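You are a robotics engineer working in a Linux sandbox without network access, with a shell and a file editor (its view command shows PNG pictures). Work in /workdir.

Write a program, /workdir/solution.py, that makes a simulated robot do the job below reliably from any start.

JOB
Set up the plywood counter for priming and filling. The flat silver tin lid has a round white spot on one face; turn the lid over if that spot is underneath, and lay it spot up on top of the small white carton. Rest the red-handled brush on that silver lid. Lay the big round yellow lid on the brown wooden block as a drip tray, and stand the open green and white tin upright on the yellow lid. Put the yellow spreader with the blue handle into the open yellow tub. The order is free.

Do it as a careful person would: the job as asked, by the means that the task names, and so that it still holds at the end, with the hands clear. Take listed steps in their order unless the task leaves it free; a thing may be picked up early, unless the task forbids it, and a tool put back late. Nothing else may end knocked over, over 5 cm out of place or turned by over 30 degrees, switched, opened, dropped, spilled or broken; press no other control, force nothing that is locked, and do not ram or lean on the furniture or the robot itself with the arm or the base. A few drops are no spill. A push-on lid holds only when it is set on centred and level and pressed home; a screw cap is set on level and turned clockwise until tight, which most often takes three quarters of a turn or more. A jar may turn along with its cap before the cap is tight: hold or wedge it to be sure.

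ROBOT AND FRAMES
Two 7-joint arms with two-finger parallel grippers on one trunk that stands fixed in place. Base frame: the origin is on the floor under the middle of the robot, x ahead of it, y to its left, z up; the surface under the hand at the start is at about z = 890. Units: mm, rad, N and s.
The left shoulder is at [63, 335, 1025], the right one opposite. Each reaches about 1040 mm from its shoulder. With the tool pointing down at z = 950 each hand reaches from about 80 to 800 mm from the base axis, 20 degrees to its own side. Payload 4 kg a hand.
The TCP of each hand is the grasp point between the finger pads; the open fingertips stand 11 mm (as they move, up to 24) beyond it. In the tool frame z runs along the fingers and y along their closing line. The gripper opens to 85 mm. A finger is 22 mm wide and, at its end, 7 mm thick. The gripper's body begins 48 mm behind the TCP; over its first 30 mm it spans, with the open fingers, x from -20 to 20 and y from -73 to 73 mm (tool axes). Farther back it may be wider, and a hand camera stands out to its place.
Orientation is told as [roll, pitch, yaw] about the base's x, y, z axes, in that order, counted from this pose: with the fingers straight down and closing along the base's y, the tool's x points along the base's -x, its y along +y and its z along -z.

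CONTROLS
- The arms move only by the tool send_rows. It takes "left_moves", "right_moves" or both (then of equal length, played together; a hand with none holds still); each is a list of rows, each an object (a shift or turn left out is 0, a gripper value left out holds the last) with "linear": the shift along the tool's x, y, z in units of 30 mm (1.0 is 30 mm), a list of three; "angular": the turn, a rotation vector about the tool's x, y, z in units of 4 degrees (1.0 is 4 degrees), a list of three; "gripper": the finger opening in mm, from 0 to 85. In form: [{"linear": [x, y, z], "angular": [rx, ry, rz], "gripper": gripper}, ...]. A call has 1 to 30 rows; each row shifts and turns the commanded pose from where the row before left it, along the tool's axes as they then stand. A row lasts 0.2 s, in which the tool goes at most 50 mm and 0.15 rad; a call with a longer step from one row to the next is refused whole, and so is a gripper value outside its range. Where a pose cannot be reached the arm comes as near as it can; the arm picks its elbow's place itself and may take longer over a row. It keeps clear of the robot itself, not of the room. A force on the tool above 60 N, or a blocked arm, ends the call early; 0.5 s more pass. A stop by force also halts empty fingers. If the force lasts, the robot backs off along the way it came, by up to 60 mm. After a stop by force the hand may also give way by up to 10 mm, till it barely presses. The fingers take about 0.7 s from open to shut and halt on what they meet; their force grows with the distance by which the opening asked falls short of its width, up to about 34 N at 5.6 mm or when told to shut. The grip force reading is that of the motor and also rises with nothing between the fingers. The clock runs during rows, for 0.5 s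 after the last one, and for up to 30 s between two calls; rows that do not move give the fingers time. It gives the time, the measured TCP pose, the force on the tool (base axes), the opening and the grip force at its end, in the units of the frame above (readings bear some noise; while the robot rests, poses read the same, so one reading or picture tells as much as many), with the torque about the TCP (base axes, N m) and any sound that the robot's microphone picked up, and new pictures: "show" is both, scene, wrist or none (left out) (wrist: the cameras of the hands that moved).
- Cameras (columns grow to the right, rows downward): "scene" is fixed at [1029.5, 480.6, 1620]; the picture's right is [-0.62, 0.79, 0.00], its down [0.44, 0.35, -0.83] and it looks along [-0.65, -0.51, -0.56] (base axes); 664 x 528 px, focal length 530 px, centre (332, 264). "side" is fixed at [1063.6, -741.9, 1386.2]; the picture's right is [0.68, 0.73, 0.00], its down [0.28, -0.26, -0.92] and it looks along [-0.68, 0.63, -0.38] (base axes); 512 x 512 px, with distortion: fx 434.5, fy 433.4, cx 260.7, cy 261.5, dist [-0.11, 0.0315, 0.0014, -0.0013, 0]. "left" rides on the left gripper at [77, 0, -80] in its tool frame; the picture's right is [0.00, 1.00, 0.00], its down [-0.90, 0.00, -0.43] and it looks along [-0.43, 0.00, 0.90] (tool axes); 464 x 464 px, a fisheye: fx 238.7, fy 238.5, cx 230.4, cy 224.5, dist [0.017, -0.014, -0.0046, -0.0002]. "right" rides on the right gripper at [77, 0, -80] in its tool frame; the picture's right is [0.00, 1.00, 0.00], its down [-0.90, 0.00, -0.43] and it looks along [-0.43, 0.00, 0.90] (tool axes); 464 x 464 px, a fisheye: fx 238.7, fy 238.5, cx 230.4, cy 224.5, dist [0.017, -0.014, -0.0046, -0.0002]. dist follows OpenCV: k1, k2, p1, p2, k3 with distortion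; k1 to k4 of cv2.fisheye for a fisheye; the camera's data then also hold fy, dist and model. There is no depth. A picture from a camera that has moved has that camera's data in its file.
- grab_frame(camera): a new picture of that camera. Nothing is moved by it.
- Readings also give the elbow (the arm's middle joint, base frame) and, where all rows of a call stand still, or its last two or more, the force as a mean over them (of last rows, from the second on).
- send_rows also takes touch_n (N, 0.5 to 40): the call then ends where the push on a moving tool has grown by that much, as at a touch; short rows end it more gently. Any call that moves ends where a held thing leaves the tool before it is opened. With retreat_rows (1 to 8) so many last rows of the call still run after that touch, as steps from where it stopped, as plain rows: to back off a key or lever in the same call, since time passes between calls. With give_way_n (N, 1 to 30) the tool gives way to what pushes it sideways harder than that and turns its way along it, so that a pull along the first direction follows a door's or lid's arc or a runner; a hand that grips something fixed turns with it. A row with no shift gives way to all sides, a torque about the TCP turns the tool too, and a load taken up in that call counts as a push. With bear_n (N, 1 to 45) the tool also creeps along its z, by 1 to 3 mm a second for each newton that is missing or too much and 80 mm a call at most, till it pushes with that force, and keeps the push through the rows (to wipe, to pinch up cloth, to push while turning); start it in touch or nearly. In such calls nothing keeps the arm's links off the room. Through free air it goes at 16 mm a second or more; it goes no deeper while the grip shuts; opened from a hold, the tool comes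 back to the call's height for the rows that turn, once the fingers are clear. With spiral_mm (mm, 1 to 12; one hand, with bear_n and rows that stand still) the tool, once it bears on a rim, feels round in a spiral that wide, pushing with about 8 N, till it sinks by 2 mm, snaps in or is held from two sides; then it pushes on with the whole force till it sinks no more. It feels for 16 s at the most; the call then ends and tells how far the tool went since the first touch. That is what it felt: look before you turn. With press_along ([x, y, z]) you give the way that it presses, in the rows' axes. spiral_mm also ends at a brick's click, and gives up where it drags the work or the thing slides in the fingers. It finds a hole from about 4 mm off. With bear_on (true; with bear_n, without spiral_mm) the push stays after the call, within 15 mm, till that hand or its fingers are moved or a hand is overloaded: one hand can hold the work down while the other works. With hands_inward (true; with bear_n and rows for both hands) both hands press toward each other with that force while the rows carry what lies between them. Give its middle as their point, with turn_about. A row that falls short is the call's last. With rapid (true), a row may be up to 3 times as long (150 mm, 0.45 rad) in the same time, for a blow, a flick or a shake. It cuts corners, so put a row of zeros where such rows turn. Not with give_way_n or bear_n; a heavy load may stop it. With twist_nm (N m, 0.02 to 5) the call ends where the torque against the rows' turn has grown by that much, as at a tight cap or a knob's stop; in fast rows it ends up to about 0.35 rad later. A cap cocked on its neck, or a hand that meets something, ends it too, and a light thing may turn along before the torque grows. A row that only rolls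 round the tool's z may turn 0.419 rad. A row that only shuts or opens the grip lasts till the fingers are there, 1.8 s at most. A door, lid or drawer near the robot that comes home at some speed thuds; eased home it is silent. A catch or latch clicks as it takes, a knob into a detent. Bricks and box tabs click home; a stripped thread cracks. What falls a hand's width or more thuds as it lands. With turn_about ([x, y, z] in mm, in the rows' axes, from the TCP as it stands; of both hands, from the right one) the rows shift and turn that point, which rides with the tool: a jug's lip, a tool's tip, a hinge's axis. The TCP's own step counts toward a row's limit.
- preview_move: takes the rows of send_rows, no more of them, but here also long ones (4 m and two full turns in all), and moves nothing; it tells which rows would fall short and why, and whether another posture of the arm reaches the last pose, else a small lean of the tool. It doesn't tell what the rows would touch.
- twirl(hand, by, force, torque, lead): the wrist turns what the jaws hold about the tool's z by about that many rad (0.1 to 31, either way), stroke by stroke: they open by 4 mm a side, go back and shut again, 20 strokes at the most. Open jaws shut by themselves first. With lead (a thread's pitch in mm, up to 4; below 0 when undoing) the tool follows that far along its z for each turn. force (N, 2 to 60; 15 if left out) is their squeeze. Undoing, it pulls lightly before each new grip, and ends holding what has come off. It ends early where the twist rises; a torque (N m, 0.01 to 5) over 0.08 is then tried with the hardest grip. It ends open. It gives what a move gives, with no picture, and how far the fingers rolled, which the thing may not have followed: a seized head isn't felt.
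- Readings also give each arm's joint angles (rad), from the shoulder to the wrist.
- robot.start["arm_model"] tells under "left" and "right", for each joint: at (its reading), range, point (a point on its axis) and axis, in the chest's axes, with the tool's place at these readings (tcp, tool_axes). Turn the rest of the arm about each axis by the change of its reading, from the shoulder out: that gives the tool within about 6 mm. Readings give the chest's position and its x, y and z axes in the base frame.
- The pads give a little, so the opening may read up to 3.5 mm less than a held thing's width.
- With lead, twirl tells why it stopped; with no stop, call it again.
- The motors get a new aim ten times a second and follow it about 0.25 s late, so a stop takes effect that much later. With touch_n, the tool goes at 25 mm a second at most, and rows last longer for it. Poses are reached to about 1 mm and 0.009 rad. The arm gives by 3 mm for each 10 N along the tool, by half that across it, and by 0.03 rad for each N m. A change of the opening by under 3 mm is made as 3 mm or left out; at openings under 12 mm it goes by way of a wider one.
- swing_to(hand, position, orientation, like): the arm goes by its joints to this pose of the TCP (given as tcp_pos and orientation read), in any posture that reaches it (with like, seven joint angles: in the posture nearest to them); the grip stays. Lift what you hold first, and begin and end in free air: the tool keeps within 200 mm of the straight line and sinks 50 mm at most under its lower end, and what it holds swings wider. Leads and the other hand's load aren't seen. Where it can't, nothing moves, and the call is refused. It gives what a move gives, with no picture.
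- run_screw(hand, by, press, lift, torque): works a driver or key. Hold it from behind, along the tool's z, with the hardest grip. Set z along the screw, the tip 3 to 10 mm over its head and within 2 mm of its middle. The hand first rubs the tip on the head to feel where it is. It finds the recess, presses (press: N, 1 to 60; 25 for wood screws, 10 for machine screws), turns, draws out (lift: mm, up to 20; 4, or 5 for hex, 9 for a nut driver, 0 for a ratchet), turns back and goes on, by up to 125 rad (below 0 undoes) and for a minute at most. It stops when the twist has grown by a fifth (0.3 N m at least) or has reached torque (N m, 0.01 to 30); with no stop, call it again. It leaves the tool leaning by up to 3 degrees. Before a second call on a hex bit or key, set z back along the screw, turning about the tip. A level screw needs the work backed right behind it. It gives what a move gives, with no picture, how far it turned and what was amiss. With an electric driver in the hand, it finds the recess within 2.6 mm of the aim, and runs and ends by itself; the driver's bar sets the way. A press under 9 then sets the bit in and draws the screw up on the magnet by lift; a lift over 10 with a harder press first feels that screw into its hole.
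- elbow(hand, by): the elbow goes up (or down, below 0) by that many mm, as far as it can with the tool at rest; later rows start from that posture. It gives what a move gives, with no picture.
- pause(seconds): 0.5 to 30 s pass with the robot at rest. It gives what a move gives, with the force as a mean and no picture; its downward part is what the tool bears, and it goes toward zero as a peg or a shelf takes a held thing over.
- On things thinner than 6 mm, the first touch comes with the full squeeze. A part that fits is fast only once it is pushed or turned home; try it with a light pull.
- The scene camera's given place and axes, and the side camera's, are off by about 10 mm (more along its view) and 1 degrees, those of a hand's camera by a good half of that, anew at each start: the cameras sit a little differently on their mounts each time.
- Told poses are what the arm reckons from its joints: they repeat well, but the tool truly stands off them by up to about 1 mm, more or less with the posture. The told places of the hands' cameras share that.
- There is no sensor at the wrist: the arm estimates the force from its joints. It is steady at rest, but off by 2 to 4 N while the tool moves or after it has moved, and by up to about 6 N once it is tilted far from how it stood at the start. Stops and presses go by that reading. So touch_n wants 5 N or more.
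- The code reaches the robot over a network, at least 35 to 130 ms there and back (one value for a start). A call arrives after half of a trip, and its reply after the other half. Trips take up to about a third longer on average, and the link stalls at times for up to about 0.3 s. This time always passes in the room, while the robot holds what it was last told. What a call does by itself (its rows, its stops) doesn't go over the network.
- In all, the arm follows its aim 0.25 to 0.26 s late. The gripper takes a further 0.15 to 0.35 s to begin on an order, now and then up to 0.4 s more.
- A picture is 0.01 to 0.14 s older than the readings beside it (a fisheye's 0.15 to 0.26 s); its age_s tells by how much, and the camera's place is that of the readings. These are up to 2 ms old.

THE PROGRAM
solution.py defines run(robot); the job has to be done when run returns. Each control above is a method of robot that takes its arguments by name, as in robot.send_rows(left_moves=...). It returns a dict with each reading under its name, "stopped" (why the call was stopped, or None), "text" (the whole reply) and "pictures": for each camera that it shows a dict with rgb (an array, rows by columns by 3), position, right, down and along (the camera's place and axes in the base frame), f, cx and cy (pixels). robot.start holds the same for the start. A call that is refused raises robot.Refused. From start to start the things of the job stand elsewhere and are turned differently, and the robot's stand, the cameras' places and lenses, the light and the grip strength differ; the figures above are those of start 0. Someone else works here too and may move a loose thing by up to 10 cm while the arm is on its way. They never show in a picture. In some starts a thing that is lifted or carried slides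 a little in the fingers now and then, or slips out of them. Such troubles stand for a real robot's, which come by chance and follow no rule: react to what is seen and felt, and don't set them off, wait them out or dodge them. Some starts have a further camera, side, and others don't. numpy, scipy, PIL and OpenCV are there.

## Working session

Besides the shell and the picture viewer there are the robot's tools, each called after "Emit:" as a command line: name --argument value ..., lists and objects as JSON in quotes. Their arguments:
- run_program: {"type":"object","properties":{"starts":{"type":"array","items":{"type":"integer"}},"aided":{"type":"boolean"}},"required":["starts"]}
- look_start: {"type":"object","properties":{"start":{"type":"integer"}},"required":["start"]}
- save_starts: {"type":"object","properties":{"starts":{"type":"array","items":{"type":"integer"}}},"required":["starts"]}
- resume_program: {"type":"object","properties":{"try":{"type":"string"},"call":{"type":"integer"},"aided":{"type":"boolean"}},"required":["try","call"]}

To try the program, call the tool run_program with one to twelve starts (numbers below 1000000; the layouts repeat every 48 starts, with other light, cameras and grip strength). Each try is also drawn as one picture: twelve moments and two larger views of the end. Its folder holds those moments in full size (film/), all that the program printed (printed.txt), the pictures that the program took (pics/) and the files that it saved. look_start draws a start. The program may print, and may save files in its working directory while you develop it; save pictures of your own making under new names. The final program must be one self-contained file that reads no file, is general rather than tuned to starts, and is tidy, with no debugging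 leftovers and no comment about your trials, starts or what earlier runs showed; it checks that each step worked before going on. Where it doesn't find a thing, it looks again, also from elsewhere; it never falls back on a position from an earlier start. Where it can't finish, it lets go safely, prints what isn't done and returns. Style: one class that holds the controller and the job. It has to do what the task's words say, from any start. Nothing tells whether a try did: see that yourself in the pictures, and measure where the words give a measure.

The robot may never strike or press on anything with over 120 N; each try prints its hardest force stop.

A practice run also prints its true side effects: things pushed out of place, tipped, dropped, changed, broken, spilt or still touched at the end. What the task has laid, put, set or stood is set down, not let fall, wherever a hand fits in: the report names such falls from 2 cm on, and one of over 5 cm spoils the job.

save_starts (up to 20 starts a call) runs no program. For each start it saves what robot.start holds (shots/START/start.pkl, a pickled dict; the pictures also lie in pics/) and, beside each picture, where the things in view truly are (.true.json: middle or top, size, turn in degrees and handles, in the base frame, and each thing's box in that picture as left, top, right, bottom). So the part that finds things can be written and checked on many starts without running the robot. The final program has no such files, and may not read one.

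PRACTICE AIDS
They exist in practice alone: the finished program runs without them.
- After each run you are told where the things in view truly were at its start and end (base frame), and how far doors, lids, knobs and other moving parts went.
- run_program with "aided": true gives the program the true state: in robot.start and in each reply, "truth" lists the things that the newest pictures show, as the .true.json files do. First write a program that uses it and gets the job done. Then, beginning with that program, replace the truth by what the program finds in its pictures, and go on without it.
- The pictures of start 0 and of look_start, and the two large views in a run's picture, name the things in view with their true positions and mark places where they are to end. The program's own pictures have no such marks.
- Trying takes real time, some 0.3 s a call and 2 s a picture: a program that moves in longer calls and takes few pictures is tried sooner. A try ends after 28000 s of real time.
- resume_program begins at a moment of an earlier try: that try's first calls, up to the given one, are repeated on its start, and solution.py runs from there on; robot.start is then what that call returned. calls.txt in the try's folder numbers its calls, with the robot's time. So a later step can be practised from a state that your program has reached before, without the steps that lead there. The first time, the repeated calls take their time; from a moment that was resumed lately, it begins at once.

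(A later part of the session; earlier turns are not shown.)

```bash
cd /workdir && cat src/head.py src/motion.py
```

```text
"""Sets up the counter for priming and filling.

The hand cameras find the things. Both lids are too wide for the jaws, so each is slid
over an edge of the counter and taken by its faces. The tin is carried by its wall, the
brush by its ferrule and the spreader by its handle. Every step is looked at again before the next.
Units are mm, N and, for headings, dips and rolls, degrees. A pose is a 4 x 4 matrix.
"""
from types import SimpleNamespace

import cv2
import numpy as np
from scipy import ndimage
from scipy.sparse.csgraph import dijkstra
from scipy.spatial.transform import Rotation

HANDS = ("left", "right")
TOP = 890.0
DEPTH = 900.0
UP = np.array([0.0, 0.0, 1.0])
TOOL_AT_ZERO = np.diag([-1.0, 1.0, -1.0])
WRIST = 309.0
REACH = 950.0

# Half length, half width and height. A thing's pose is at the middle of its underside.
SIZE = {
    "tub": (91.0, 91.0, 178.0),
    "block": (100.0, 80.0, 27.0),
    "yellow lid": (97.0, 97.0, 21.0),
    "tin": (52.0, 52.0, 70.0),
    "carton": (47.5, 47.5, 110.0),
    "silver lid": (56.0, 56.0, 9.0),
    "spreader": (82.5, 32.0, 16.0),
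    "brush": (102.5, 19.0, 14.0),
}
ROUND = ("silver lid", "yellow lid", "tin", "tub")
LIDS = ("silver lid", "yellow lid")
GOAL = {"yellow lid": "block", "tin": "yellow lid", "spreader": "tub",
        "silver lid": "carton", "brush": "silver lid"}
# Where along its length a tool is gripped, and how wide each thing is in the jaws.
GRIP_AT = {"spreader": -62.0, "brush": 39.0}
WIDTH = {"silver lid": 9.0, "yellow lid": 21.0, "tin": 6.0, "brush": 38.0, "spreader": 24.0}
# The openings with which the jaws take a thing and leave it, and how deep they bite a lid.
GAPE = {"silver lid": 52.0, "yellow lid": 70.0, "tin": 42.0, "brush": 68.0, "spreader": 60.0}
RELEASE = {"silver lid": 35.0, "yellow lid": 47.0, "tin": 22.0, "brush": 54.0, "spreader": 40.0}
BITE = 22.0
# The slope by which the yellow lid may droop from the jaws.
SAG = 0.2
# Jaws that shut to less than this hold nothing.
EMPTY = 1.5
# Places of the left hand (mirrored for the right) from which it looks: position, heading,
# dip and roll. It waits at the last of them.
LOOKOUTS = [((350, 170, 1260), 0, 90, 0), ((480, 200, 1240), -90, 72, 180),
            ((620, 230, 1240), 0, 68, 180), ((330, 400, 1240), -50, 60, 180)]
# How far a fit may move a thing: three shifts and three turns.
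LEVEL = (30, 30, 0.02, 0.01, 0.01, 20)
LOOSE = (30, 30, 20, 15, 15, 20)
ROCKING = (20, 20, 6, 8, 8, 1)

# Log ratios of red to green and of green to blue, against those of the bare counter.
COLOURS = {"pale": (-0.02, -0.01), "brown": (0.15, 0.26), "yellow": (0.19, 0.85),
           "red": (0.55, 0.02), "blue": (-0.4, -0.5), "green": (-0.25, 0.05)}
# The convex parts of each thing, in the order of the search: colours and shape. A round
# shape is a lower and an upper radius. A flat one is x and half width at each of its ends.
# The last two numbers are the heights of the underside and the top.
PARTS = {
    "tub": [("yellow", (80, 91, 0, 178))],
    "yellow lid": [("yellow", (97, 97, 0, 21))],
    "block": [("brown", (-100, 80, 100, 80, 0, 27))],
    "tin": [("grey green dark", (52, 52, 0, 70)), ("grey", (52, 52, 69, 70))],
    "carton": [("grey blue dark", (-47.5, 47.5, 47.5, 47.5, 0, 110))],
    "silver lid": [("grey", (56, 56, 0, 9))],
    "spreader": [("blue", (-82.5, 12, 8, 12, 2, 14)), ("yellow", (8, 12, 82.5, 32, 7, 9))],
    "brush": [("red", (-102.5, 10.5, 26, 10.5, 2, 11)), ("brown", (57, 19, 102.5, 19, 3, 11))],
    "counter": [("wood", (0, 440, DEPTH, 440, 0, 0))],
}


class CounterJob:
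    """The controller of both arms and the job that they do."""

    def __init__(self, robot):
        self.robot = robot
        self.now = robot.start
        self.random = np.random.default_rng(0)
        self.arms = {hand: self.read_arm(hand) for hand in HANDS}
        self.held = {hand: None for hand in HANDS}
        self.rest = {hand: (self.joints(hand), self.tool(hand)) for hand in HANDS}
        self.things = {}
        self.missing = set()
        self.handled = set()
        self.fallen = set()
        self.spot_up = False
        self.high_side = np.zeros(3)
        self.clutter = []
        self.counter = None
        self.mounts = {camera: np.eye(4) for camera in robot.start["pictures"]}
        self.white = {}
        self.views = []

    # ---------------------------------------------------------------- geometry

    @staticmethod
    def towards(heading):
        angle = np.radians(heading)
        return np.stack([np.cos(angle), np.sin(angle), np.zeros_like(angle)], -1)

    @staticmethod
    def bearing(vector):
        return float(np.degrees(np.arctan2(vector[1], vector[0])))

    @staticmethod
    def pose(position, axes=np.eye(3)):
        result = np.eye(4)
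        result[:3, :3], result[:3, 3] = axes, position
        return result

    @staticmethod
    def turn(axis, degrees):
        cos, sin = np.cos(np.radians(degrees)), np.sin(np.radians(degrees))
        first, second = {"x": (1, 2), "y": (2, 0), "z": (0, 1)}[axis]
        result = np.eye(3)
        result[first, first] = result[second, second] = cos
        result[first, second], result[second, first] = -sin, sin
        return result

    def flat(self, position, heading=0.0):
        return self.pose(position, self.turn("z", heading))

    def aim(self, heading, dip, roll):
        """Tool axes. The camera is below the tool at roll 0 and above it at roll 180."""
        return self.turn("z", heading) @ self.turn("y", 90 + dip) @ self.turn("z", roll)

    def shifted(self, pose, shift):
        return self.pose(pose[:3, 3] + shift, pose[:3, :3])

    @staticmethod
    def apply(pose, points):
        return points @ np.swapaxes(pose[..., :3, :3], -1, -2) + pose[..., None, :3, 3]

    @staticmethod
    def between(first, last, shares):
        """Poses on the straight way from first to last; the shares run along axis -3."""
        shares = np.asarray(shares)[:, None]
        delta = np.swapaxes(first[..., :3, :3], -1, -2) @ last[..., :3, :3]
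        spin = Rotation.from_matrix(delta.reshape(-1, 3, 3)).as_rotvec()[:, None] * shares
        result = np.repeat(first[..., None, :, :], len(shares), -3)
        result[..., :3, :3] @= Rotation.from_rotvec(spin.reshape(-1, 3)).as_matrix().reshape(
            result[..., :3, :3].shape)
        result[..., :3, 3] += shares * (last - first)[..., None, :3, 3]
        return result

    def ring(self, radius, height, count):
        return radius * self.towards(np.arange(count) * 360.0 / count) + height * UP

    def at(self, name):
        return self.things[name][:3, 3]

    def heading(self, name):
        return self.bearing(self.things[name][:3, 0])

    def top_of(self, name):
        return self.at(name) + SIZE[name][2] * self.things[name][:3, 2]

    def tilt(self, name):
        return np.degrees(np.arccos(min(1, abs(self.things[name][2, 2]))))

    def rests_on(self, name, base, within):
        """Whether a thing lies on the top of another, within this distance of its middle."""
        if name not in self.things or base not in self.things:
            return False
        offset = self.at(name) - self.top_of(base)
        return np.hypot(*offset[:2]) < within and abs(offset[2]) < 14

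    def covered(self, name):
        """Whether the thing that belongs on this one has been put there."""
        return any(self.rests_on(other, name, SIZE[name][0]) for other in GOAL if GOAL[other] == name)

    # -------------------------------------------------------------- kinematics

    def read_arm(self, hand):
        model = self.now["arm_model"][hand]
        chest = self.pose(self.now["chest position"], np.array(self.now["chest axes"]).T)
        points = self.apply(chest, np.array(model["point"] + [model["tcp"]]))
        axes = np.array(model["axis"]) @ chest[:3, :3].T
        axes /= np.linalg.norm(axes, axis=1, keepdims=True)
        cross = np.array([np.cross(np.eye(3), axis) for axis in axes])
        tool = Rotation.from_matrix(chest[:3, :3] @ np.array(model["tool_axes"]).T).as_matrix()
        low, high = np.array(model["range"]).T
        return SimpleNamespace(at=np.array(model["at"]), low=low, high=high, points=points,
                               axes=axes, cross=cross, cross2=cross @ cross, tool=tool)

    def forward(self, hand, joints):
        """Tool poses, joint points and joint axes for a batch of postures."""
        arm = self.arms[hand]
        change = (np.atleast_2d(joints) - arm.at)[..., None, None]
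        turns = np.eye(3) + np.sin(change) * arm.cross + (1 - np.cos(change)) * arm.cross2
        frame = np.tile(np.eye(3), (len(change), 1, 1))
        points, axes = [np.tile(arm.points[0], (len(change), 1))], []
        for joint, link in enumerate(np.diff(arm.points, axis=0)):
            axes.append(frame @ arm.axes[joint])
            frame = frame @ turns[:, joint]
            points.append(points[-1] + frame @ link)
        tools = np.tile(np.eye(4), (len(change), 1, 1))
        tools[:, :3, :3], tools[:, :3, 3] = frame @ arm.tool, points[-1]
        return tools, np.stack(points[:-1], 1), np.stack(axes, 1)

    def inverse(self, hand, targets, joints, rounds=5):
        """The postures near the given ones that reach the targets, and which of them do."""
        arm = self.arms[hand]
        for _ in range(rounds):
            tools, points, axes = self.forward(hand, joints)
            delta = targets[:, :3, :3] @ np.swapaxes(tools[:, :3, :3], 1, 2)
            error = np.hstack([(targets - tools)[:, :3, 3] / 300,
                               Rotation.from_matrix(delta).as_rotvec()])
            lever = np.cross(axes, tools[:, None, :3, 3] - points) / 300
            columns = np.concatenate([lever, axes], 2)
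            square = np.swapaxes(columns, 1, 2) @ columns + 0.002 * np.eye(6)
            step = (columns @ np.linalg.solve(square, error[..., None]))[..., 0]
            step *= np.minimum(1, 0.6 / (np.abs(step).max(1, keepdims=True) + 1e-9))
            joints = np.clip(joints + step, arm.low + 0.08, arm.high - 0.08)
        return joints, np.linalg.norm(error, axis=1) < 0.006

    def all_postures(self, hand, targets):
        """Rough postures for each target: the elbow all round, shoulder and wrist both ways."""
        tool, points, axes = (part[0] for part in self.forward(hand, np.zeros(7)))
        straight = np.column_stack([np.cross(axes[3], UP), axes[3], UP])
        signs = np.sign([axis @ straight[:, 2 - n % 2] for n, axis in enumerate(axes)])
        upper, fore = np.linalg.norm(points[[3, 5]] - points[[1, 3]], axis=1)
        line = targets[:, :3, 3] - WRIST * targets[:, :3, 2] - points[1]
        length = np.linalg.norm(line, axis=1)[:, None, None]
        line = line[:, None] / length
        level = np.cross(UP, line) / np.linalg.norm(line[..., :2], axis=-1, keepdims=True)
        swivel = self.towards(np.arange(-135, 136, 9.0))
        hinge = swivel[:, :1] * level + swivel[:, 1:2] * np.cross(line, level)
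        lift = np.arccos(np.clip((upper ** 2 + length ** 2 - fore ** 2) / (2 * upper * length), -1, 1))
        limb = np.cos(lift) * line + np.sin(lift) * np.cross(line, hinge)
        lower = (length * line - upper * limb) / fore
        frames = [np.stack([np.cross(hinge, z), hinge, z], -1) for z in (limb, lower)]
        bend = np.arccos(np.clip((limb * lower).sum(-1, keepdims=True), -1, 1))
        hand_frame = targets[:, None, :3, :3] @ tool[:3, :3].T @ straight

        def both_ways(axes):
            angles = np.stack([np.arctan2(axes[..., 1, 2], axes[..., 0, 2]),
                               np.arccos(np.clip(axes[..., 2, 2], -1, 1)),
                               np.arctan2(axes[..., 2, 1], -axes[..., 2, 0])], -1)
            return angles, angles * (1, -1, 1) - np.copysign((np.pi, 0, np.pi), angles)

        return signs * np.concatenate(
            [np.concatenate([shoulder, bend, wrist], -1)
             for shoulder in both_ways(straight.T @ frames[0])
             for wrist in both_ways(np.swapaxes(frames[1], -1, -2) @ hand_frame)], 1)

    def joints(self, hand):
        return np.array(self.now[hand + "_joint angles"])

    def width(self, hand):
        return self.now[hand + "_width"]

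    def tool(self, hand):
        axes = Rotation.from_euler("xyz", self.now[hand + "_orientation"]).as_matrix()
        return self.pose(self.now[hand + "_tcp_pos"], axes @ TOOL_AT_ZERO)

    @staticmethod
    def other(hand):
        return HANDS[1 - HANDS.index(hand)]

    # --------------------------------------------------------------- clearance

    @staticmethod
    def tip(width):
        """How far the fingertips stand beyond the TCP at this opening."""
        return np.sqrt(57 ** 2 - (width / 2 - 7) ** 2) - 33.4

    def on_corner(self, point, axes, width):
        """The tool pose that puts the lowest part of the fingertips on this point."""
        across = np.clip(-6 * axes[2, :2], -1, 1) * [11, width / 2 + 7]
        return self.pose(point - axes @ [*across, self.tip(width)], axes)

    def hand_balls(self, width):
        """Balls (x, y, z, radius) in the tool frame that fill the hand and its cameras."""
        half, tip = width / 2, self.tip(width)
        link = np.array([7, half + 18, tip - 50, 11])
        knuckle = np.array([7, 52 + 0.09 * width, -68 - 0.2 * width, 11])
        quarter = [(7.5, half + 3.5, tip - 3.5, 3.5), link, (link + knuckle) / 2, knuckle,
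                   *[(4.5, half + 6.5, tip - back, 6.5) for back in (12, 24, 35)]]
        balls = [np.multiply(ball, (x, y, 1, 1))
                 for ball in quarter for x in (1, -1) for y in (1, -1)]
        balls += [(0, y, z, 20) for y in (-22, 22) for z in (-68, -90)]
        balls += [(0, 0, -118, 38), (0, 0, -150, 39), (0, 0, -190, 42), (0, 0, -230, 43),
                  (0, 0, -270, 50), (0, 0, -WRIST, 55), (-45, 0, -92, 16), (-45, 0, -113, 16),
                  (78, 0, -100, 24), (55, -25, -163, 26), (55, 25, -163, 26)]
        return np.array(balls, float)

    def thing_balls(self, name):
        length, breadth, height = SIZE[name]
        if name == "tin":
            radius = 12.0
            points = np.vstack([self.ring(length - radius, z, 10) for z in (12, 35, 58)])
        elif name in LIDS:
            radius = height / 2
            points = np.vstack([self.ring(share * (length - radius), radius, count)
                                for share, count in ((1, 24), (0.55, 10), (0, 1))])
            if name == "yellow lid":
                points = np.vstack([points, points[:24] - SAG * (points[:24, :1] + length) * UP])
        else:
            radius = height / 2
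            points = [(x, 0, radius) for x in np.linspace(-1, 1, 11) * (length - radius)]
            points += [(length - radius, y * (breadth - radius), radius) for y in (-1, 1)]
        return np.column_stack([points, np.full(len(points), radius)])

    def load_balls(self, width, load):
        """The balls of the hand, followed by those of what it holds."""
        if load is None:
< truncated lines 314-370 >
...pe[:-1], 1e4)
        for inward, half, circle in solids:
            local = np.abs(points @ inward[:3, :3].T + inward[:3, 3])
            if circle is not None:
                local[..., 0] = np.abs(np.hypot(local[..., 0], local[..., 1]) - circle)
                local[..., 1] = 0
            local -= half
            outside = np.sqrt((np.maximum(local, 0) ** 2).sum(-1))
            result = np.minimum(result, outside + np.minimum(local.max(-1), 0))
        return result

    def inside(self, points):
        """How far the points lie within the counter's near and left edges."""
        local = (points - self.counter.frame[:3, 3]) @ self.counter.frame[:3, :3]
        return np.minimum(local[..., 0], -local[..., 1])

    def hand_gap(self, tools, balls, solids):
        points = self.apply(tools, balls[:, :3])
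        return (self.distance(points, solids) - balls[:, 3]).min(-1)

    def arm_gap(self, hand, joints, balls, solids):
        """The room left between the arm's links and the solids, and all of it and the robot."""
        tools, points, _ = self.forward(hand, joints)
        links, radii = self.link_balls(points)
        coarse = np.vstack([[(0, 0, -10, 42), (0, 45, -60, 36), (0, -45, -60, 36)],
                            balls[balls[:, 3] > 21], balls[len(self.hand_balls(0)):][::2]])
        ends = self.apply(tools, coarse[:, :3])
        every = np.concatenate([links[:, 2:], ends], 1)
        sizes = np.concatenate([radii[2:], coarse[:, 3]])
        others = self.arm_balls(self.other(hand), *self.rest[self.other(hand)])
        others = others[(others[:, 3] > 10) | (np.arange(len(others)) % 4 == 0)]
        apart = np.sqrt(np.maximum(
            (every ** 2).sum(-1)[..., None] + (others[:, :3] ** 2).sum(-1)
            - 2 * every @ others[:, :3].T, 0))
        own = np.linalg.norm(ends[:, :, None] - links[:, None, :4], axis=-1)
        return np.min([(self.distance(links[:, 1:7], solids) - radii[1:7]).min(1) - 10,
                       (self.distance(every, self.body_solids()) - sizes).min(1),
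                       (apart - sizes[:, None] - others[:, 3]).min((1, 2)) - 25,
                       (own - coarse[:, 3, None] - radii[:4]).min((1, 2))], 0)

    # ---------------------------------------------------------------- planning

    def choose(self, hand, options, width, touch=(), carry_from=None):
        """Of options (cost, poses, note), the best that the arm can follow, with its first
        posture. Only the fingers may come into the things that touch names. With a load, the
        arm keeps close to the posture that it carries it from."""
        if not options:
            return None
        keys = np.array([option[1] for option in options])
        legs = [self.between(keys[:, n], keys[:, n + 1], (1 / 3, 2 / 3, 1))
                for n in range(keys.shape[1] - 1)]
        paths = np.concatenate([keys[:, :1]] + legs, 1)
        wrists = paths[..., :3, 3] - WRIST * paths[..., :3, 2]
        reach = np.linalg.norm(wrists - self.arms[hand].points[1], axis=-1)
        usable = np.flatnonzero((reach.min(1) > 265) & (reach.max(1) < 728))
        balls = self.hand_balls(width)
        body = balls[:, 3] > 10
        gaps = np.minimum(self.hand_gap(paths[usable], balls[body], self.solids()),
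                          self.hand_gap(paths[usable], balls[~body], self.solids(touch))).min(1)
        costs = np.array([options[n][0] for n in usable]) + np.clip(23 - gaps, 0, None) / 10
        costs += np.clip(reach.max(1)[usable] - 690, 0, None) / 30
        order = [n for n in np.argsort(costs) if gaps[n] > 3 and np.isfinite(costs[n])]
        best = None
        for start in range(0, min(len(order), 300), 15):
            batch = order[start:start + 15]
            if best and best.cost < costs[batch[0]] + 1.5:
                break
            postures, strain = self.postures(hand, paths[usable[batch]], balls, carry_from)
            total = strain + costs[batch]
            winner = int(np.argmin(total))
            if np.isfinite(total[winner]) and (best is None or total[winner] < best.cost):
                _, poses, note = options[usable[batch[winner]]]
                best = SimpleNamespace(hand=hand, cost=total[winner], joints=postures[winner],
                                       poses=poses, width=width, note=note)
        return best

    def strain(self, hand, joints, balls, solids):
        """How awkward each posture is, by joints near their stops, an arm turned backwards and
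        tight gaps; endless where it is at a stop or touches something."""
        arm = self.arms[hand]
        slack = np.minimum(joints - arm.low, arm.high - joints).min(1)
        result, free = np.full(len(joints), np.inf), slack > 0.13
        if free.any():
            gap = self.arm_gap(hand, joints[free], balls, solids)
            result[free] = np.where(gap > 15, np.clip(60 - gap, 0, None) / 25, np.inf)
        return (result + 6 * np.clip(0.5 - slack, 0, None)
                + 3 * np.clip(np.abs(joints[:, 0]) - 2, 0, None))

    def postures(self, hand, paths, balls, carry_from, tries=8):
        """For each path the posture to begin it in, and how awkward the arm gets on it."""
        present, toll = (self.joints(hand), 0.3) if carry_from is None else (carry_from, 0.9)
        solids = self.solids()
        rough = [self.all_postures(hand, paths[:, step]) for step in (0, paths.shape[1] // 2)]
        rating = np.max([self.strain(hand, joints.reshape(-1, 7), balls, solids)
                         for joints in rough], 0).reshape(len(paths), -1)
        rating = np.minimum(rating, 50) + toll * np.linalg.norm(rough[0] - present, axis=2)
        rating += 0.5 * self.random.random(rating.shape)
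        seeds = np.take_along_axis(rough[0], np.argsort(rating)[:, :tries, None], 1)
        seeds[:, -1] = present
        paths = np.repeat(paths, tries, 0)
        first, valid = self.inverse(hand, paths[:, 0], seeds.reshape(-1, 7), 10)
        worst, joints = np.where(valid, 0, np.inf), first.copy()
        for step in range(paths.shape[1]):
            alive = np.flatnonzero(np.isfinite(worst))
            if len(alive):
                joints[alive], valid = self.inverse(hand, paths[alive, step], joints[alive])
                strain = self.strain(hand, joints[alive], balls, solids)
                worst[alive] = np.maximum(worst[alive], np.where(valid, strain, np.inf))
        worst = (worst + toll * np.linalg.norm(first - present, axis=1)).reshape(-1, tries)
        pick = np.arange(len(worst)), worst.argmin(1)
        return first.reshape(-1, tries, 7)[pick], worst[pick]

    def route(self, hand, goal, margin, wary):
        """A clear way in joint space, as a list of legs. The tin stays upright. On a wary way
        any load stays low over the counter, and away from its edges and the open vessels."""
        arm, start, load = self.arms[hand], self.joints(hand), self.held[hand]
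        balls, solids = self.load_balls(self.width(hand), load), self.solids()
        ends = np.array([start, goal])
        first_tool, last_tool = self.forward(hand, ends)[0]

        def room(joints):
            tools = self.forward(hand, joints)[0]
            gaps = [self.hand_gap(tools, balls, solids), self.arm_gap(hand, joints, balls, solids)]
            if load and wary:
                middle = (tools @ load.hold)[:, :3, 3]
                height = max((tool @ load.hold)[2, 3] for tool in (first_tool, last_tool))
                gaps += [self.inside(middle) / 2.5, (height + 250 - middle[:, 2]) / 5]
                gaps += [np.hypot(*(middle - self.at(name))[:, :2].T) - SIZE[name][0]
                         for name in ("tub", "tin")
                         if name in self.things and name not in (load.name, GOAL[load.name])]
            return np.array(gaps)

        spare = room(ends) - 2

        def leg(first, last):
            """The postures from first towards last as far as they are clear, and if all are."""
            count = int(np.abs(last - first).max() / 0.05) + 2
            joints, valid = np.linspace(first, last, count), np.ones(count, bool)
            if load and load.name == "tin":
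                tools = self.forward(hand, joints)[0]
                tilted = tools[:, :3, :3] @ first_tool[2, :3]
                spin = np.cross(tilted, UP)
                spin *= (np.arccos(np.clip(tilted[:, 2], -1, 1))
                         / (np.linalg.norm(spin, axis=1) + 1e-9))[:, None]
                tools[:, :3, :3] = Rotation.from_rotvec(spin).as_matrix() @ tools[:, :3, :3]
                joints, valid = self.inverse(hand, tools, joints)
                valid[1:] &= np.abs(np.diff(joints, axis=0)).max(1) < 0.15
            away = np.abs(joints[:, None] - ends).max(2)
            valid &= (room(joints) > np.minimum((spare[:, None] + 30 * away).min(2), margin)).all(0)
            valid[0] = True
            return (joints, True) if valid.all() else (joints[:np.argmin(valid)], False)

        legs = self.connect(start, goal, leg, arm.low + 0.15, arm.high - 0.15)
        if legs is None:
            return None
        for _ in range(50 if len(legs) > 1 else 0):
            points = [(n, k) for n, part in enumerate(legs) for k in range(len(part))]
            (a, i), (b, k) = (points[n] for n in np.sort(self.random.choice(len(points), 2)))
            if a < b:
                cut, clear = leg(legs[a][i], legs[b][k])
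                if clear:
                    legs[a:b + 1] = [part for part in (legs[a][:i + 1], cut, legs[b][k:])
                                     if len(part) > 1]
        return legs

    def connect(self, start, goal, leg, low, high):
        """Grows a tree of legs from each end until the two meet."""
        direct, clear = leg(start, goal)
        if clear:
            return [direct]
        trees = [[(start, None, None)], [(goal, None, None)]]

        def grow(tree, target):
            nearest = int(np.argmin([np.abs(node[0] - target).sum() for node in tree]))
            part, whole = leg(tree[nearest][0], target)
            if len(part) > 2 or whole:
                tree.append((part[-1], nearest, part))
                return True, whole
            return False, False

        def branch(tree):
            node, parts = tree[-1], []
            while node[1] is not None:
                parts.append(node[2])
                node = tree[node[1]]
            return parts

        for count in range(1000):
            ours, theirs = trees[count % 2], trees[1 - count % 2]
            centre = start + self.random.random() * (goal - start)
            if count % 4 > 1:
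                centre = ours[self.random.integers(len(ours))][0]
            target = np.clip(centre + self.random.normal(0, min(1.2, 0.3 + count / 200), 7),
                             low, high)
            if grow(ours, target)[0] and grow(theirs, ours[-1][0])[1]:
                return branch(trees[0])[::-1] + [part[::-1] for part in branch(trees[1])]
        return None

    # ------------------------------------------------------------------ moving

    def command(self, control, **arguments):
        """Calls a control of the robot and keeps its readings. False if stopped or refused."""
        try:
            reply = getattr(self.robot, control)(**arguments)
        except self.robot.Refused:
            return False
        self.now = {**self.now, **reply}
        return not reply["stopped"]

    def swing(self, hand, joints):
        tool = self.forward(hand, joints)[0][0]
        axes = tool[:3, :3] @ TOOL_AT_ZERO
        yaw = np.arctan2(axes[1, 0], axes[0, 0])
        rest = self.turn("z", -np.degrees(yaw)) @ axes
        angles = [np.arctan2(-rest[1, 2], rest[1, 1]), np.arctan2(-rest[2, 0], rest[0, 0]), yaw]
        return self.command("swing_to", hand=hand, position=tool[:3, 3].tolist(),
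                            orientation=np.array(angles).tolist(), like=joints.tolist())

    def waypoints(self, hand, leg):
        """As few postures of a leg as keep the swings between them on it."""
        result, first = [], 0
        places = self.forward(hand, leg)[0][:, :3, 3]
        while first < len(leg) - 1:
            last = first + 1
            while last + 1 < len(leg):
                part = slice(first, last + 2)
                count = last + 2 - first
                bent = np.abs(leg[part] - np.linspace(leg[first], leg[last + 1], count)).max()
                bow = places[part] - np.linspace(places[first], places[last + 1], count)
                if bent > 0.025 or np.abs(bow).max() > 40:
                    break
                last += 1
            result.append(leg[last])
            first = last
        return result

    def travel(self, plan):
        """Takes the arm through free air to where a plan begins. Stretched out with a load, it
        may sag a little short of there."""
        hand = plan.hand
        for _ in range(3):
            if np.abs(self.joints(hand) - plan.joints).max() < 0.06:
                break
            legs = (self.route(hand, plan.joints, 35, True) or self.route(hand, plan.joints, 14, True)
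                    or self.route(hand, plan.joints, 14, False))
            if legs is None:
                return False
            if all(self.swing(hand, joints) and self.still_holds(hand)
                   for leg in legs for joints in self.waypoints(hand, leg)):
                break
            if not self.still_holds(hand):
                return False
        else:
            return False
        if self.miss(hand, plan.poses[0]) > 8:
            self.move(hand, plan.poses[:1])
        return self.miss(hand, plan.poses[0]) < 45

    def miss(self, hand, pose):
        return np.linalg.norm(self.tool(hand)[:3, 3] - pose[:3, 3])

    def move(self, hand, poses, step=25.0, **manner):
        """Moves the tool in straight lines through the poses. False if it didn't get there."""
        rows, last = [], self.tool(hand)
        for pose in poses:
            angle = Rotation.from_matrix(last[:3, :3].T @ pose[:3, :3]).magnitude()
            count = int(max(np.linalg.norm(pose[:3, 3] - last[:3, 3]), 300 * angle) / step) + 1
            for following in self.between(last, pose, np.arange(1, count + 1) / count):
                delta = np.linalg.inv(last) @ following
                spin = Rotation.from_matrix(delta[:3, :3]).as_rotvec(degrees=True)
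                rows.append({"linear": (delta[:3, 3] / 30).tolist(), "angular": (spin / 4).tolist()})
                last = following
        return all(self.command("send_rows", **{hand + "_moves": rows[n:n + 30]}, **manner)
                   for n in range(0, len(rows), 30)) and self.miss(hand, last) < 10

    def jaws(self, hand, opening):
        if opening == 0 or abs(self.width(hand) - opening) > 3:
            self.command("send_rows", **{hand + "_moves": [{"gripper": float(opening)}]})

    def still_holds(self, hand):
        return self.held[hand] is None or self.width(hand) > EMPTY
```

```bash
cd /workdir && cat src/watch.py; sed -n 130,200p src/motion.py
```

```text
    # ---------------------------------------------------------------- watching

    def snap(self, cameras):
        """New views from these cameras, taken at rest."""
        self.command("pause", seconds=0.5)
        return [self.make_view(camera, self.robot.grab_frame(camera=camera)["pictures"][camera])
                for camera in cameras]

    def usual_poses(self, name, views):
        """Poses at which a thing may lie: on the counter, on its goal, or a lid aslant."""
        guesses = self.guesses(name, views, TOP)
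        for pose in guesses:
            yield 0.0, self.fit({name: pose}, views, LEVEL)[name]
        for pose in self.guesses_on(name, views, GOAL.get(name)):
            yield 0.0 if name in self.handled else -0.1, self.fit({name: pose}, views, LEVEL)[name]
        if name == "silver lid":
            for pose in guesses[:2] + self.guesses(name, views, TOP + 25, 2):
                for heading in range(0, 360, 60):
                    aslant = self.pose((*pose[:2, 3], TOP + 20), self.aim(heading, -70, 0))
                    yield -0.055, self.fit({name: aslant}, views, LOOSE, reaches=(9, 7, 5, 3))[name]

    def fallen_poses(self, name, views):
        """Poses at which a thing may have landed, on or against the other things."""
        guesses = self.guesses(name, views, TOP + 12, 2)
        for base in ("block", "yellow lid", "carton") + (("tin",) if name in GRIP_AT else ()):
            guesses += self.guesses_on(name, views, base)
        for pose in guesses:
            yield -0.055, self.fit({name: pose}, views, LOOSE, reaches=(12, 9, 7, 5, 3))[name]

    def guesses_on(self, name, views, base):
        if base not in self.things or base in (name, "tub"):
            return []
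        top = self.top_of(base)
        return [pose for pose in self.guesses(name, views, top[2])
                if np.linalg.norm(pose[:3, 3] - top) < SIZE[base][0] + 30][:2]

    def plausible(self, name, pose):
        """Whether a thing of the job can lie here: on the counter, in reach and in no other."""
        reach = min(np.hypot(*(pose[:2, 3] - arm.points[1, :2])) for arm in self.arms.values())
        stayed = name in self.things and np.linalg.norm(pose[:3, 3] - self.at(name)) < 40
        return (self.on_counter(pose[:3, 3], 0) and reach < REACH + SIZE[name][0]
                and self.room_for(name, pose) > (-25 if stayed else -12))

    def locate(self, name, views, search=False):
        """Updates a thing's pose from the views. False if they show that it has gone."""
        rated = [(0.33 if name in self.things else 0.38, None)]
        if name in self.things:
            known = self.things[name]
            pose = self.fit({name: known}, views, LOOSE if self.tilt(name) > 5 else LEVEL)[name]
            (score, seen), (before, _) = (self.agreement(name, each, views) for each in (pose, known))
            if seen < 12:
                score, pose = 0.45, known
            elif score < before + min(np.linalg.norm((pose - known)[:3, 3]) / 100, 0.06) - 0.02:
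                score, pose = before, known
            if (score >= 0.45 and not search) or (score > 0.15 and self.covered(name)):
                self.things[name] = pose
                return True
            rated.append((score + 0.06, pose))
        for poses in (self.usual_poses, self.fallen_poses):
            for bonus, pose in poses(name, views):
                if self.plausible(name, pose):
                    score, seen = self.agreement(name, pose, views)
                    rated.append((bonus + score * (seen + 1) / (seen + 8), pose))
            score, pose = max(rated, key=lambda pair: pair[0])
            if score > 0.48 or name not in self.handled:
                break
        if pose is not None:
            self.things[name] = pose
        return pose is not None

    def locate_load(self, hand, views):
        """Follows how far the held thing has slid and turned between the pads."""
        load, tool = self.held[hand], self.tool(hand)
        pose = self.fit({load.name: tool @ load.hold}, views, (15, 15, 10, 6, 6, 6))[load.name]
        if self.agreement(load.name, pose, views)[0] > 0.4:
            hold = np.linalg.inv(tool) @ pose
            twist = Rotation.from_matrix(hold[:3, :3] @ load.hold[:3, :3].T).as_rotvec(True)[1]
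            twist *= load.name in GRIP_AT and abs(twist) > 8
            load.hold = self.pose((hold[0, 3], load.hold[1, 3], hold[2, 3]),
                                  self.turn("y", twist) @ load.hold[:3, :3])
        self.things[load.name] = tool @ load.hold

    def look(self):
        """Updates all things from one picture of each camera. Returns those that have gone."""
        self.views = [self.develop(view) for view in self.snap(self.mounts)]
        carried = [load.name for load in self.held.values() if load]
        for hand in HANDS:
            if self.held[hand]:
                self.locate_load(hand, self.views)
        gone = [name for name in SIZE if name in self.things and name not in carried
                and not self.locate(name, self.views)]
        if self.rests_on("silver lid", "carton", 50) and self.sees_spot():
            self.spot_up = True
        self.watch_tray()
        return gone

    def watch_tray(self):
        """Notes which side of the yellow lid rises if it rocks on the block. The tin has to stand
        towards that side, and is set down anew if it is already there."""
        name = "yellow lid"
        if not self.rests_on(name, "block", 50):
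            self.high_side = np.zeros(3)
            return
        normal = self.fit({name: self.things[name]}, self.views, ROCKING)[name][:3, 2]
        if np.degrees(np.arccos(min(normal[2], 1))) > (5.5 if self.covered(name) else 3.1):
            if self.covered(name) and not self.high_side.any():
                self.fallen.add("tin")
            self.high_side = self.towards(self.bearing(-normal))

    def lookout(self, hand, place, shift=(0, 0, 0)):
        position, heading, dip, roll = place
        side = 1 if hand == "left" else -1
        return self.pose(np.add(position, shift) * (1, side, 1), self.aim(side * heading, dip, roll))

    def visit(self, hand, pose):
        self.jaws(hand, 85)
        plan = self.choose(hand, [(0, [pose], None)], 85)
        return plan is not None and self.travel(plan)

    def parked(self, hand):
        return self.miss(hand, self.lookout(hand, LOOKOUTS[-1])) < 30

    def park(self, hand):
        if not self.parked(hand):
            self.visit(hand, self.lookout(hand, LOOKOUTS[-1]))
        self.rest[hand] = self.joints(hand), self.tool(hand)

    def survey(self, shift):
        """Looks over the counter from several places and finds all things anew."""
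        views = []
        for hand in sorted(HANDS, key=self.parked):
            for place in LOOKOUTS:
                self.visit(hand, self.lookout(hand, place, shift))
                views += self.snap([hand])
            self.park(hand)
        views += self.snap([camera for camera in self.mounts if camera not in HANDS])
        first = self.counter is None
        if first:
            self.balance(views)
        self.views = [self.develop(view) for view in views]
        if first:
            self.find_counter(views)
        for name in SIZE:
            if not self.locate(name, views, search=True):
                self.things.pop(name, None)
            if first and self.things and name in ("yellow lid", "carton"):
                self.things = self.fit(self.things, views, LEVEL, True, (16, 12, 8, 5, 3))
                self.find_counter(views)
        self.find_clutter(views)
        if "silver lid" in self.things and self.distance(self.at("silver lid"), self.clutter) < 25:
            del self.things["silver lid"]
            self.find_clutter(views)
        spot = self.sees_spot()
        self.spot_up = self.spot_up if spot is None else spot
        self.watch_tray()

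    def search(self):
        """Surveys the counter, and again from other places while something is newly missing."""
        for shift in ((0, 0, 0), (70, -40, -40), (-40, 70, 40)):
            self.survey(shift)
            if set(SIZE) - set(self.things) <= self.missing:
                break
        self.missing = set(SIZE) - set(self.things)

    def sees_spot(self):
        """Whether any view shows the spot's edge on the silver lid. None if none could tell."""
        if "silver lid" not in self.things or self.covered("silver lid"):
            return None
        points = self.apply(self.things["silver lid"], np.array(
            [self.ring(radius, SIZE["silver lid"][2], 16) for radius in (4, 12, 27, 35)]))
        steps = []
        for view in self.views:
            seen = ~self.hidden(view, points, ["silver lid"]).any(0)
            pixels = self.project(view, points)
            if seen.sum() > 7 and cv2.contourArea(pixels[1].astype(np.float32)) > 15:
                shade = np.log(self.sample(view.shades, pixels, cv2.INTER_LINEAR)[:, seen, 0])
                inner, edge, outer = np.diff(shade, axis=0)
                steps.append(abs(np.median(edge)) - np.median(np.abs(inner + outer)))
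        return bool(max(steps) > 0.12) if steps else None
            points = [(x, 0, radius) for x in np.linspace(-1, 1, 11) * (length - radius)]
            points += [(length - radius, y * (breadth - radius), radius) for y in (-1, 1)]
        return np.column_stack([points, np.full(len(points), radius)])

    def load_balls(self, width, load):
        """The balls of the hand, followed by those of what it holds."""
        if load is None:
            return self.hand_balls(width)
        balls = self.thing_balls(load.name)
        balls[:, :3] = self.apply(load.hold, balls[:, :3])
        return np.vstack([self.hand_balls(width), balls])

    @staticmethod
    def link_balls(points):
        shares = np.array([0.25, 0.5, 0.75, 1.0])[:, None]
        upper = points[:, 1:2] + shares * (points[:, 3:4] - points[:, 1:2])
        fore = points[:, 3:4] + shares * (points[:, 5:6] - points[:, 3:4])
        return np.concatenate([upper, fore], 1), np.array([52, 50, 55, 66, 52, 46, 50, 55.0])

    def arm_balls(self, hand, joints, tool):
        """Where the whole arm is in this posture, in the base frame."""
        links, radii = self.link_balls(self.forward(hand, joints)[1])
        balls = self.hand_balls(self.width(hand))
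        balls[:, :3] = self.apply(tool, balls[:, :3])
        return np.vstack([np.column_stack([links[0], radii]), balls])

    def solid(self, pose, size, circle=None):
        """A box, or with circle a disc or a tube of that middle radius, standing on the pose."""
        middle = self.shifted(pose, pose[:3, 2] * size[2] / 2)
        return np.linalg.inv(middle), np.array([size[0], size[1], size[2] / 2]), circle

    def thing_solid(self, name):
        length, breadth, height = SIZE[name]
        if name in ("tub", "tin"):
            wall = 5 if name == "tub" else 3
            return self.solid(self.things[name], (wall, wall, height), length + 1 - wall)
        return self.solid(self.things[name], SIZE[name], 0 if name in ROUND else None)

    def solids(self, skip=()):
        """The counter, the worktop and wall on its right, and all that stands on it."""
        gone = {load.name for load in self.held.values() if load} | set(skip)
        result = [self.thing_solid(name) for name in self.things if name not in gone]
        if self.counter is None:
            return result + [self.solid(self.flat((1170, 0, 0)), (1000, 900, TOP + 200))]
        frame, span = self.counter.frame, self.counter.span
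        if "counter" not in gone:
            result.append(self.solid(frame @ self.flat((1000, -1000, -900)), (1000, 1000, 900)))
        for start, height in ((span, 45), (span + 170, 250), (span + 330, 2000)):
            side = frame @ self.flat((0, -start - 1000, -900))
            result.append(self.solid(side, (3000, 1000, 900 + height)))
        return result + self.clutter

    def body_solids(self):
        """The robot's plate, mast, head and arm feet, and a fence that no arm crosses behind."""
        feet = [self.solid(self.flat((*arm.points[0, :2], 700)), (50, 50, 380), 0)
                for arm in self.arms.values()]
        return [self.solid(self.flat((32, 0, 0)), (135, 465, 745)),
                self.solid(self.flat((-60, 0, 700)), (42, 42, 800), 0),
                self.solid(self.flat((-560, 0, 0)), (500, 5, 2000)),
                self.solid(self.flat((-30, 0, 1460)), (100, 130, 160))] + feet

    def distance(self, points, solids):
        """From each point to the nearest solid; below zero inside one."""
        result = np.full(points.shape[:-1], 1e4)
        for inward, half, circle in solids:
            local = np.abs(points @ inward[:3, :3].T + inward[:3, 3])
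            if circle is not None:
                local[..., 0] = np.abs(np.hypot(local[..., 0], local[..., 1]) - circle)
                local[..., 1] = 0
            local -= half
            outside = np.sqrt((np.maximum(local, 0) ** 2).sum(-1))
```

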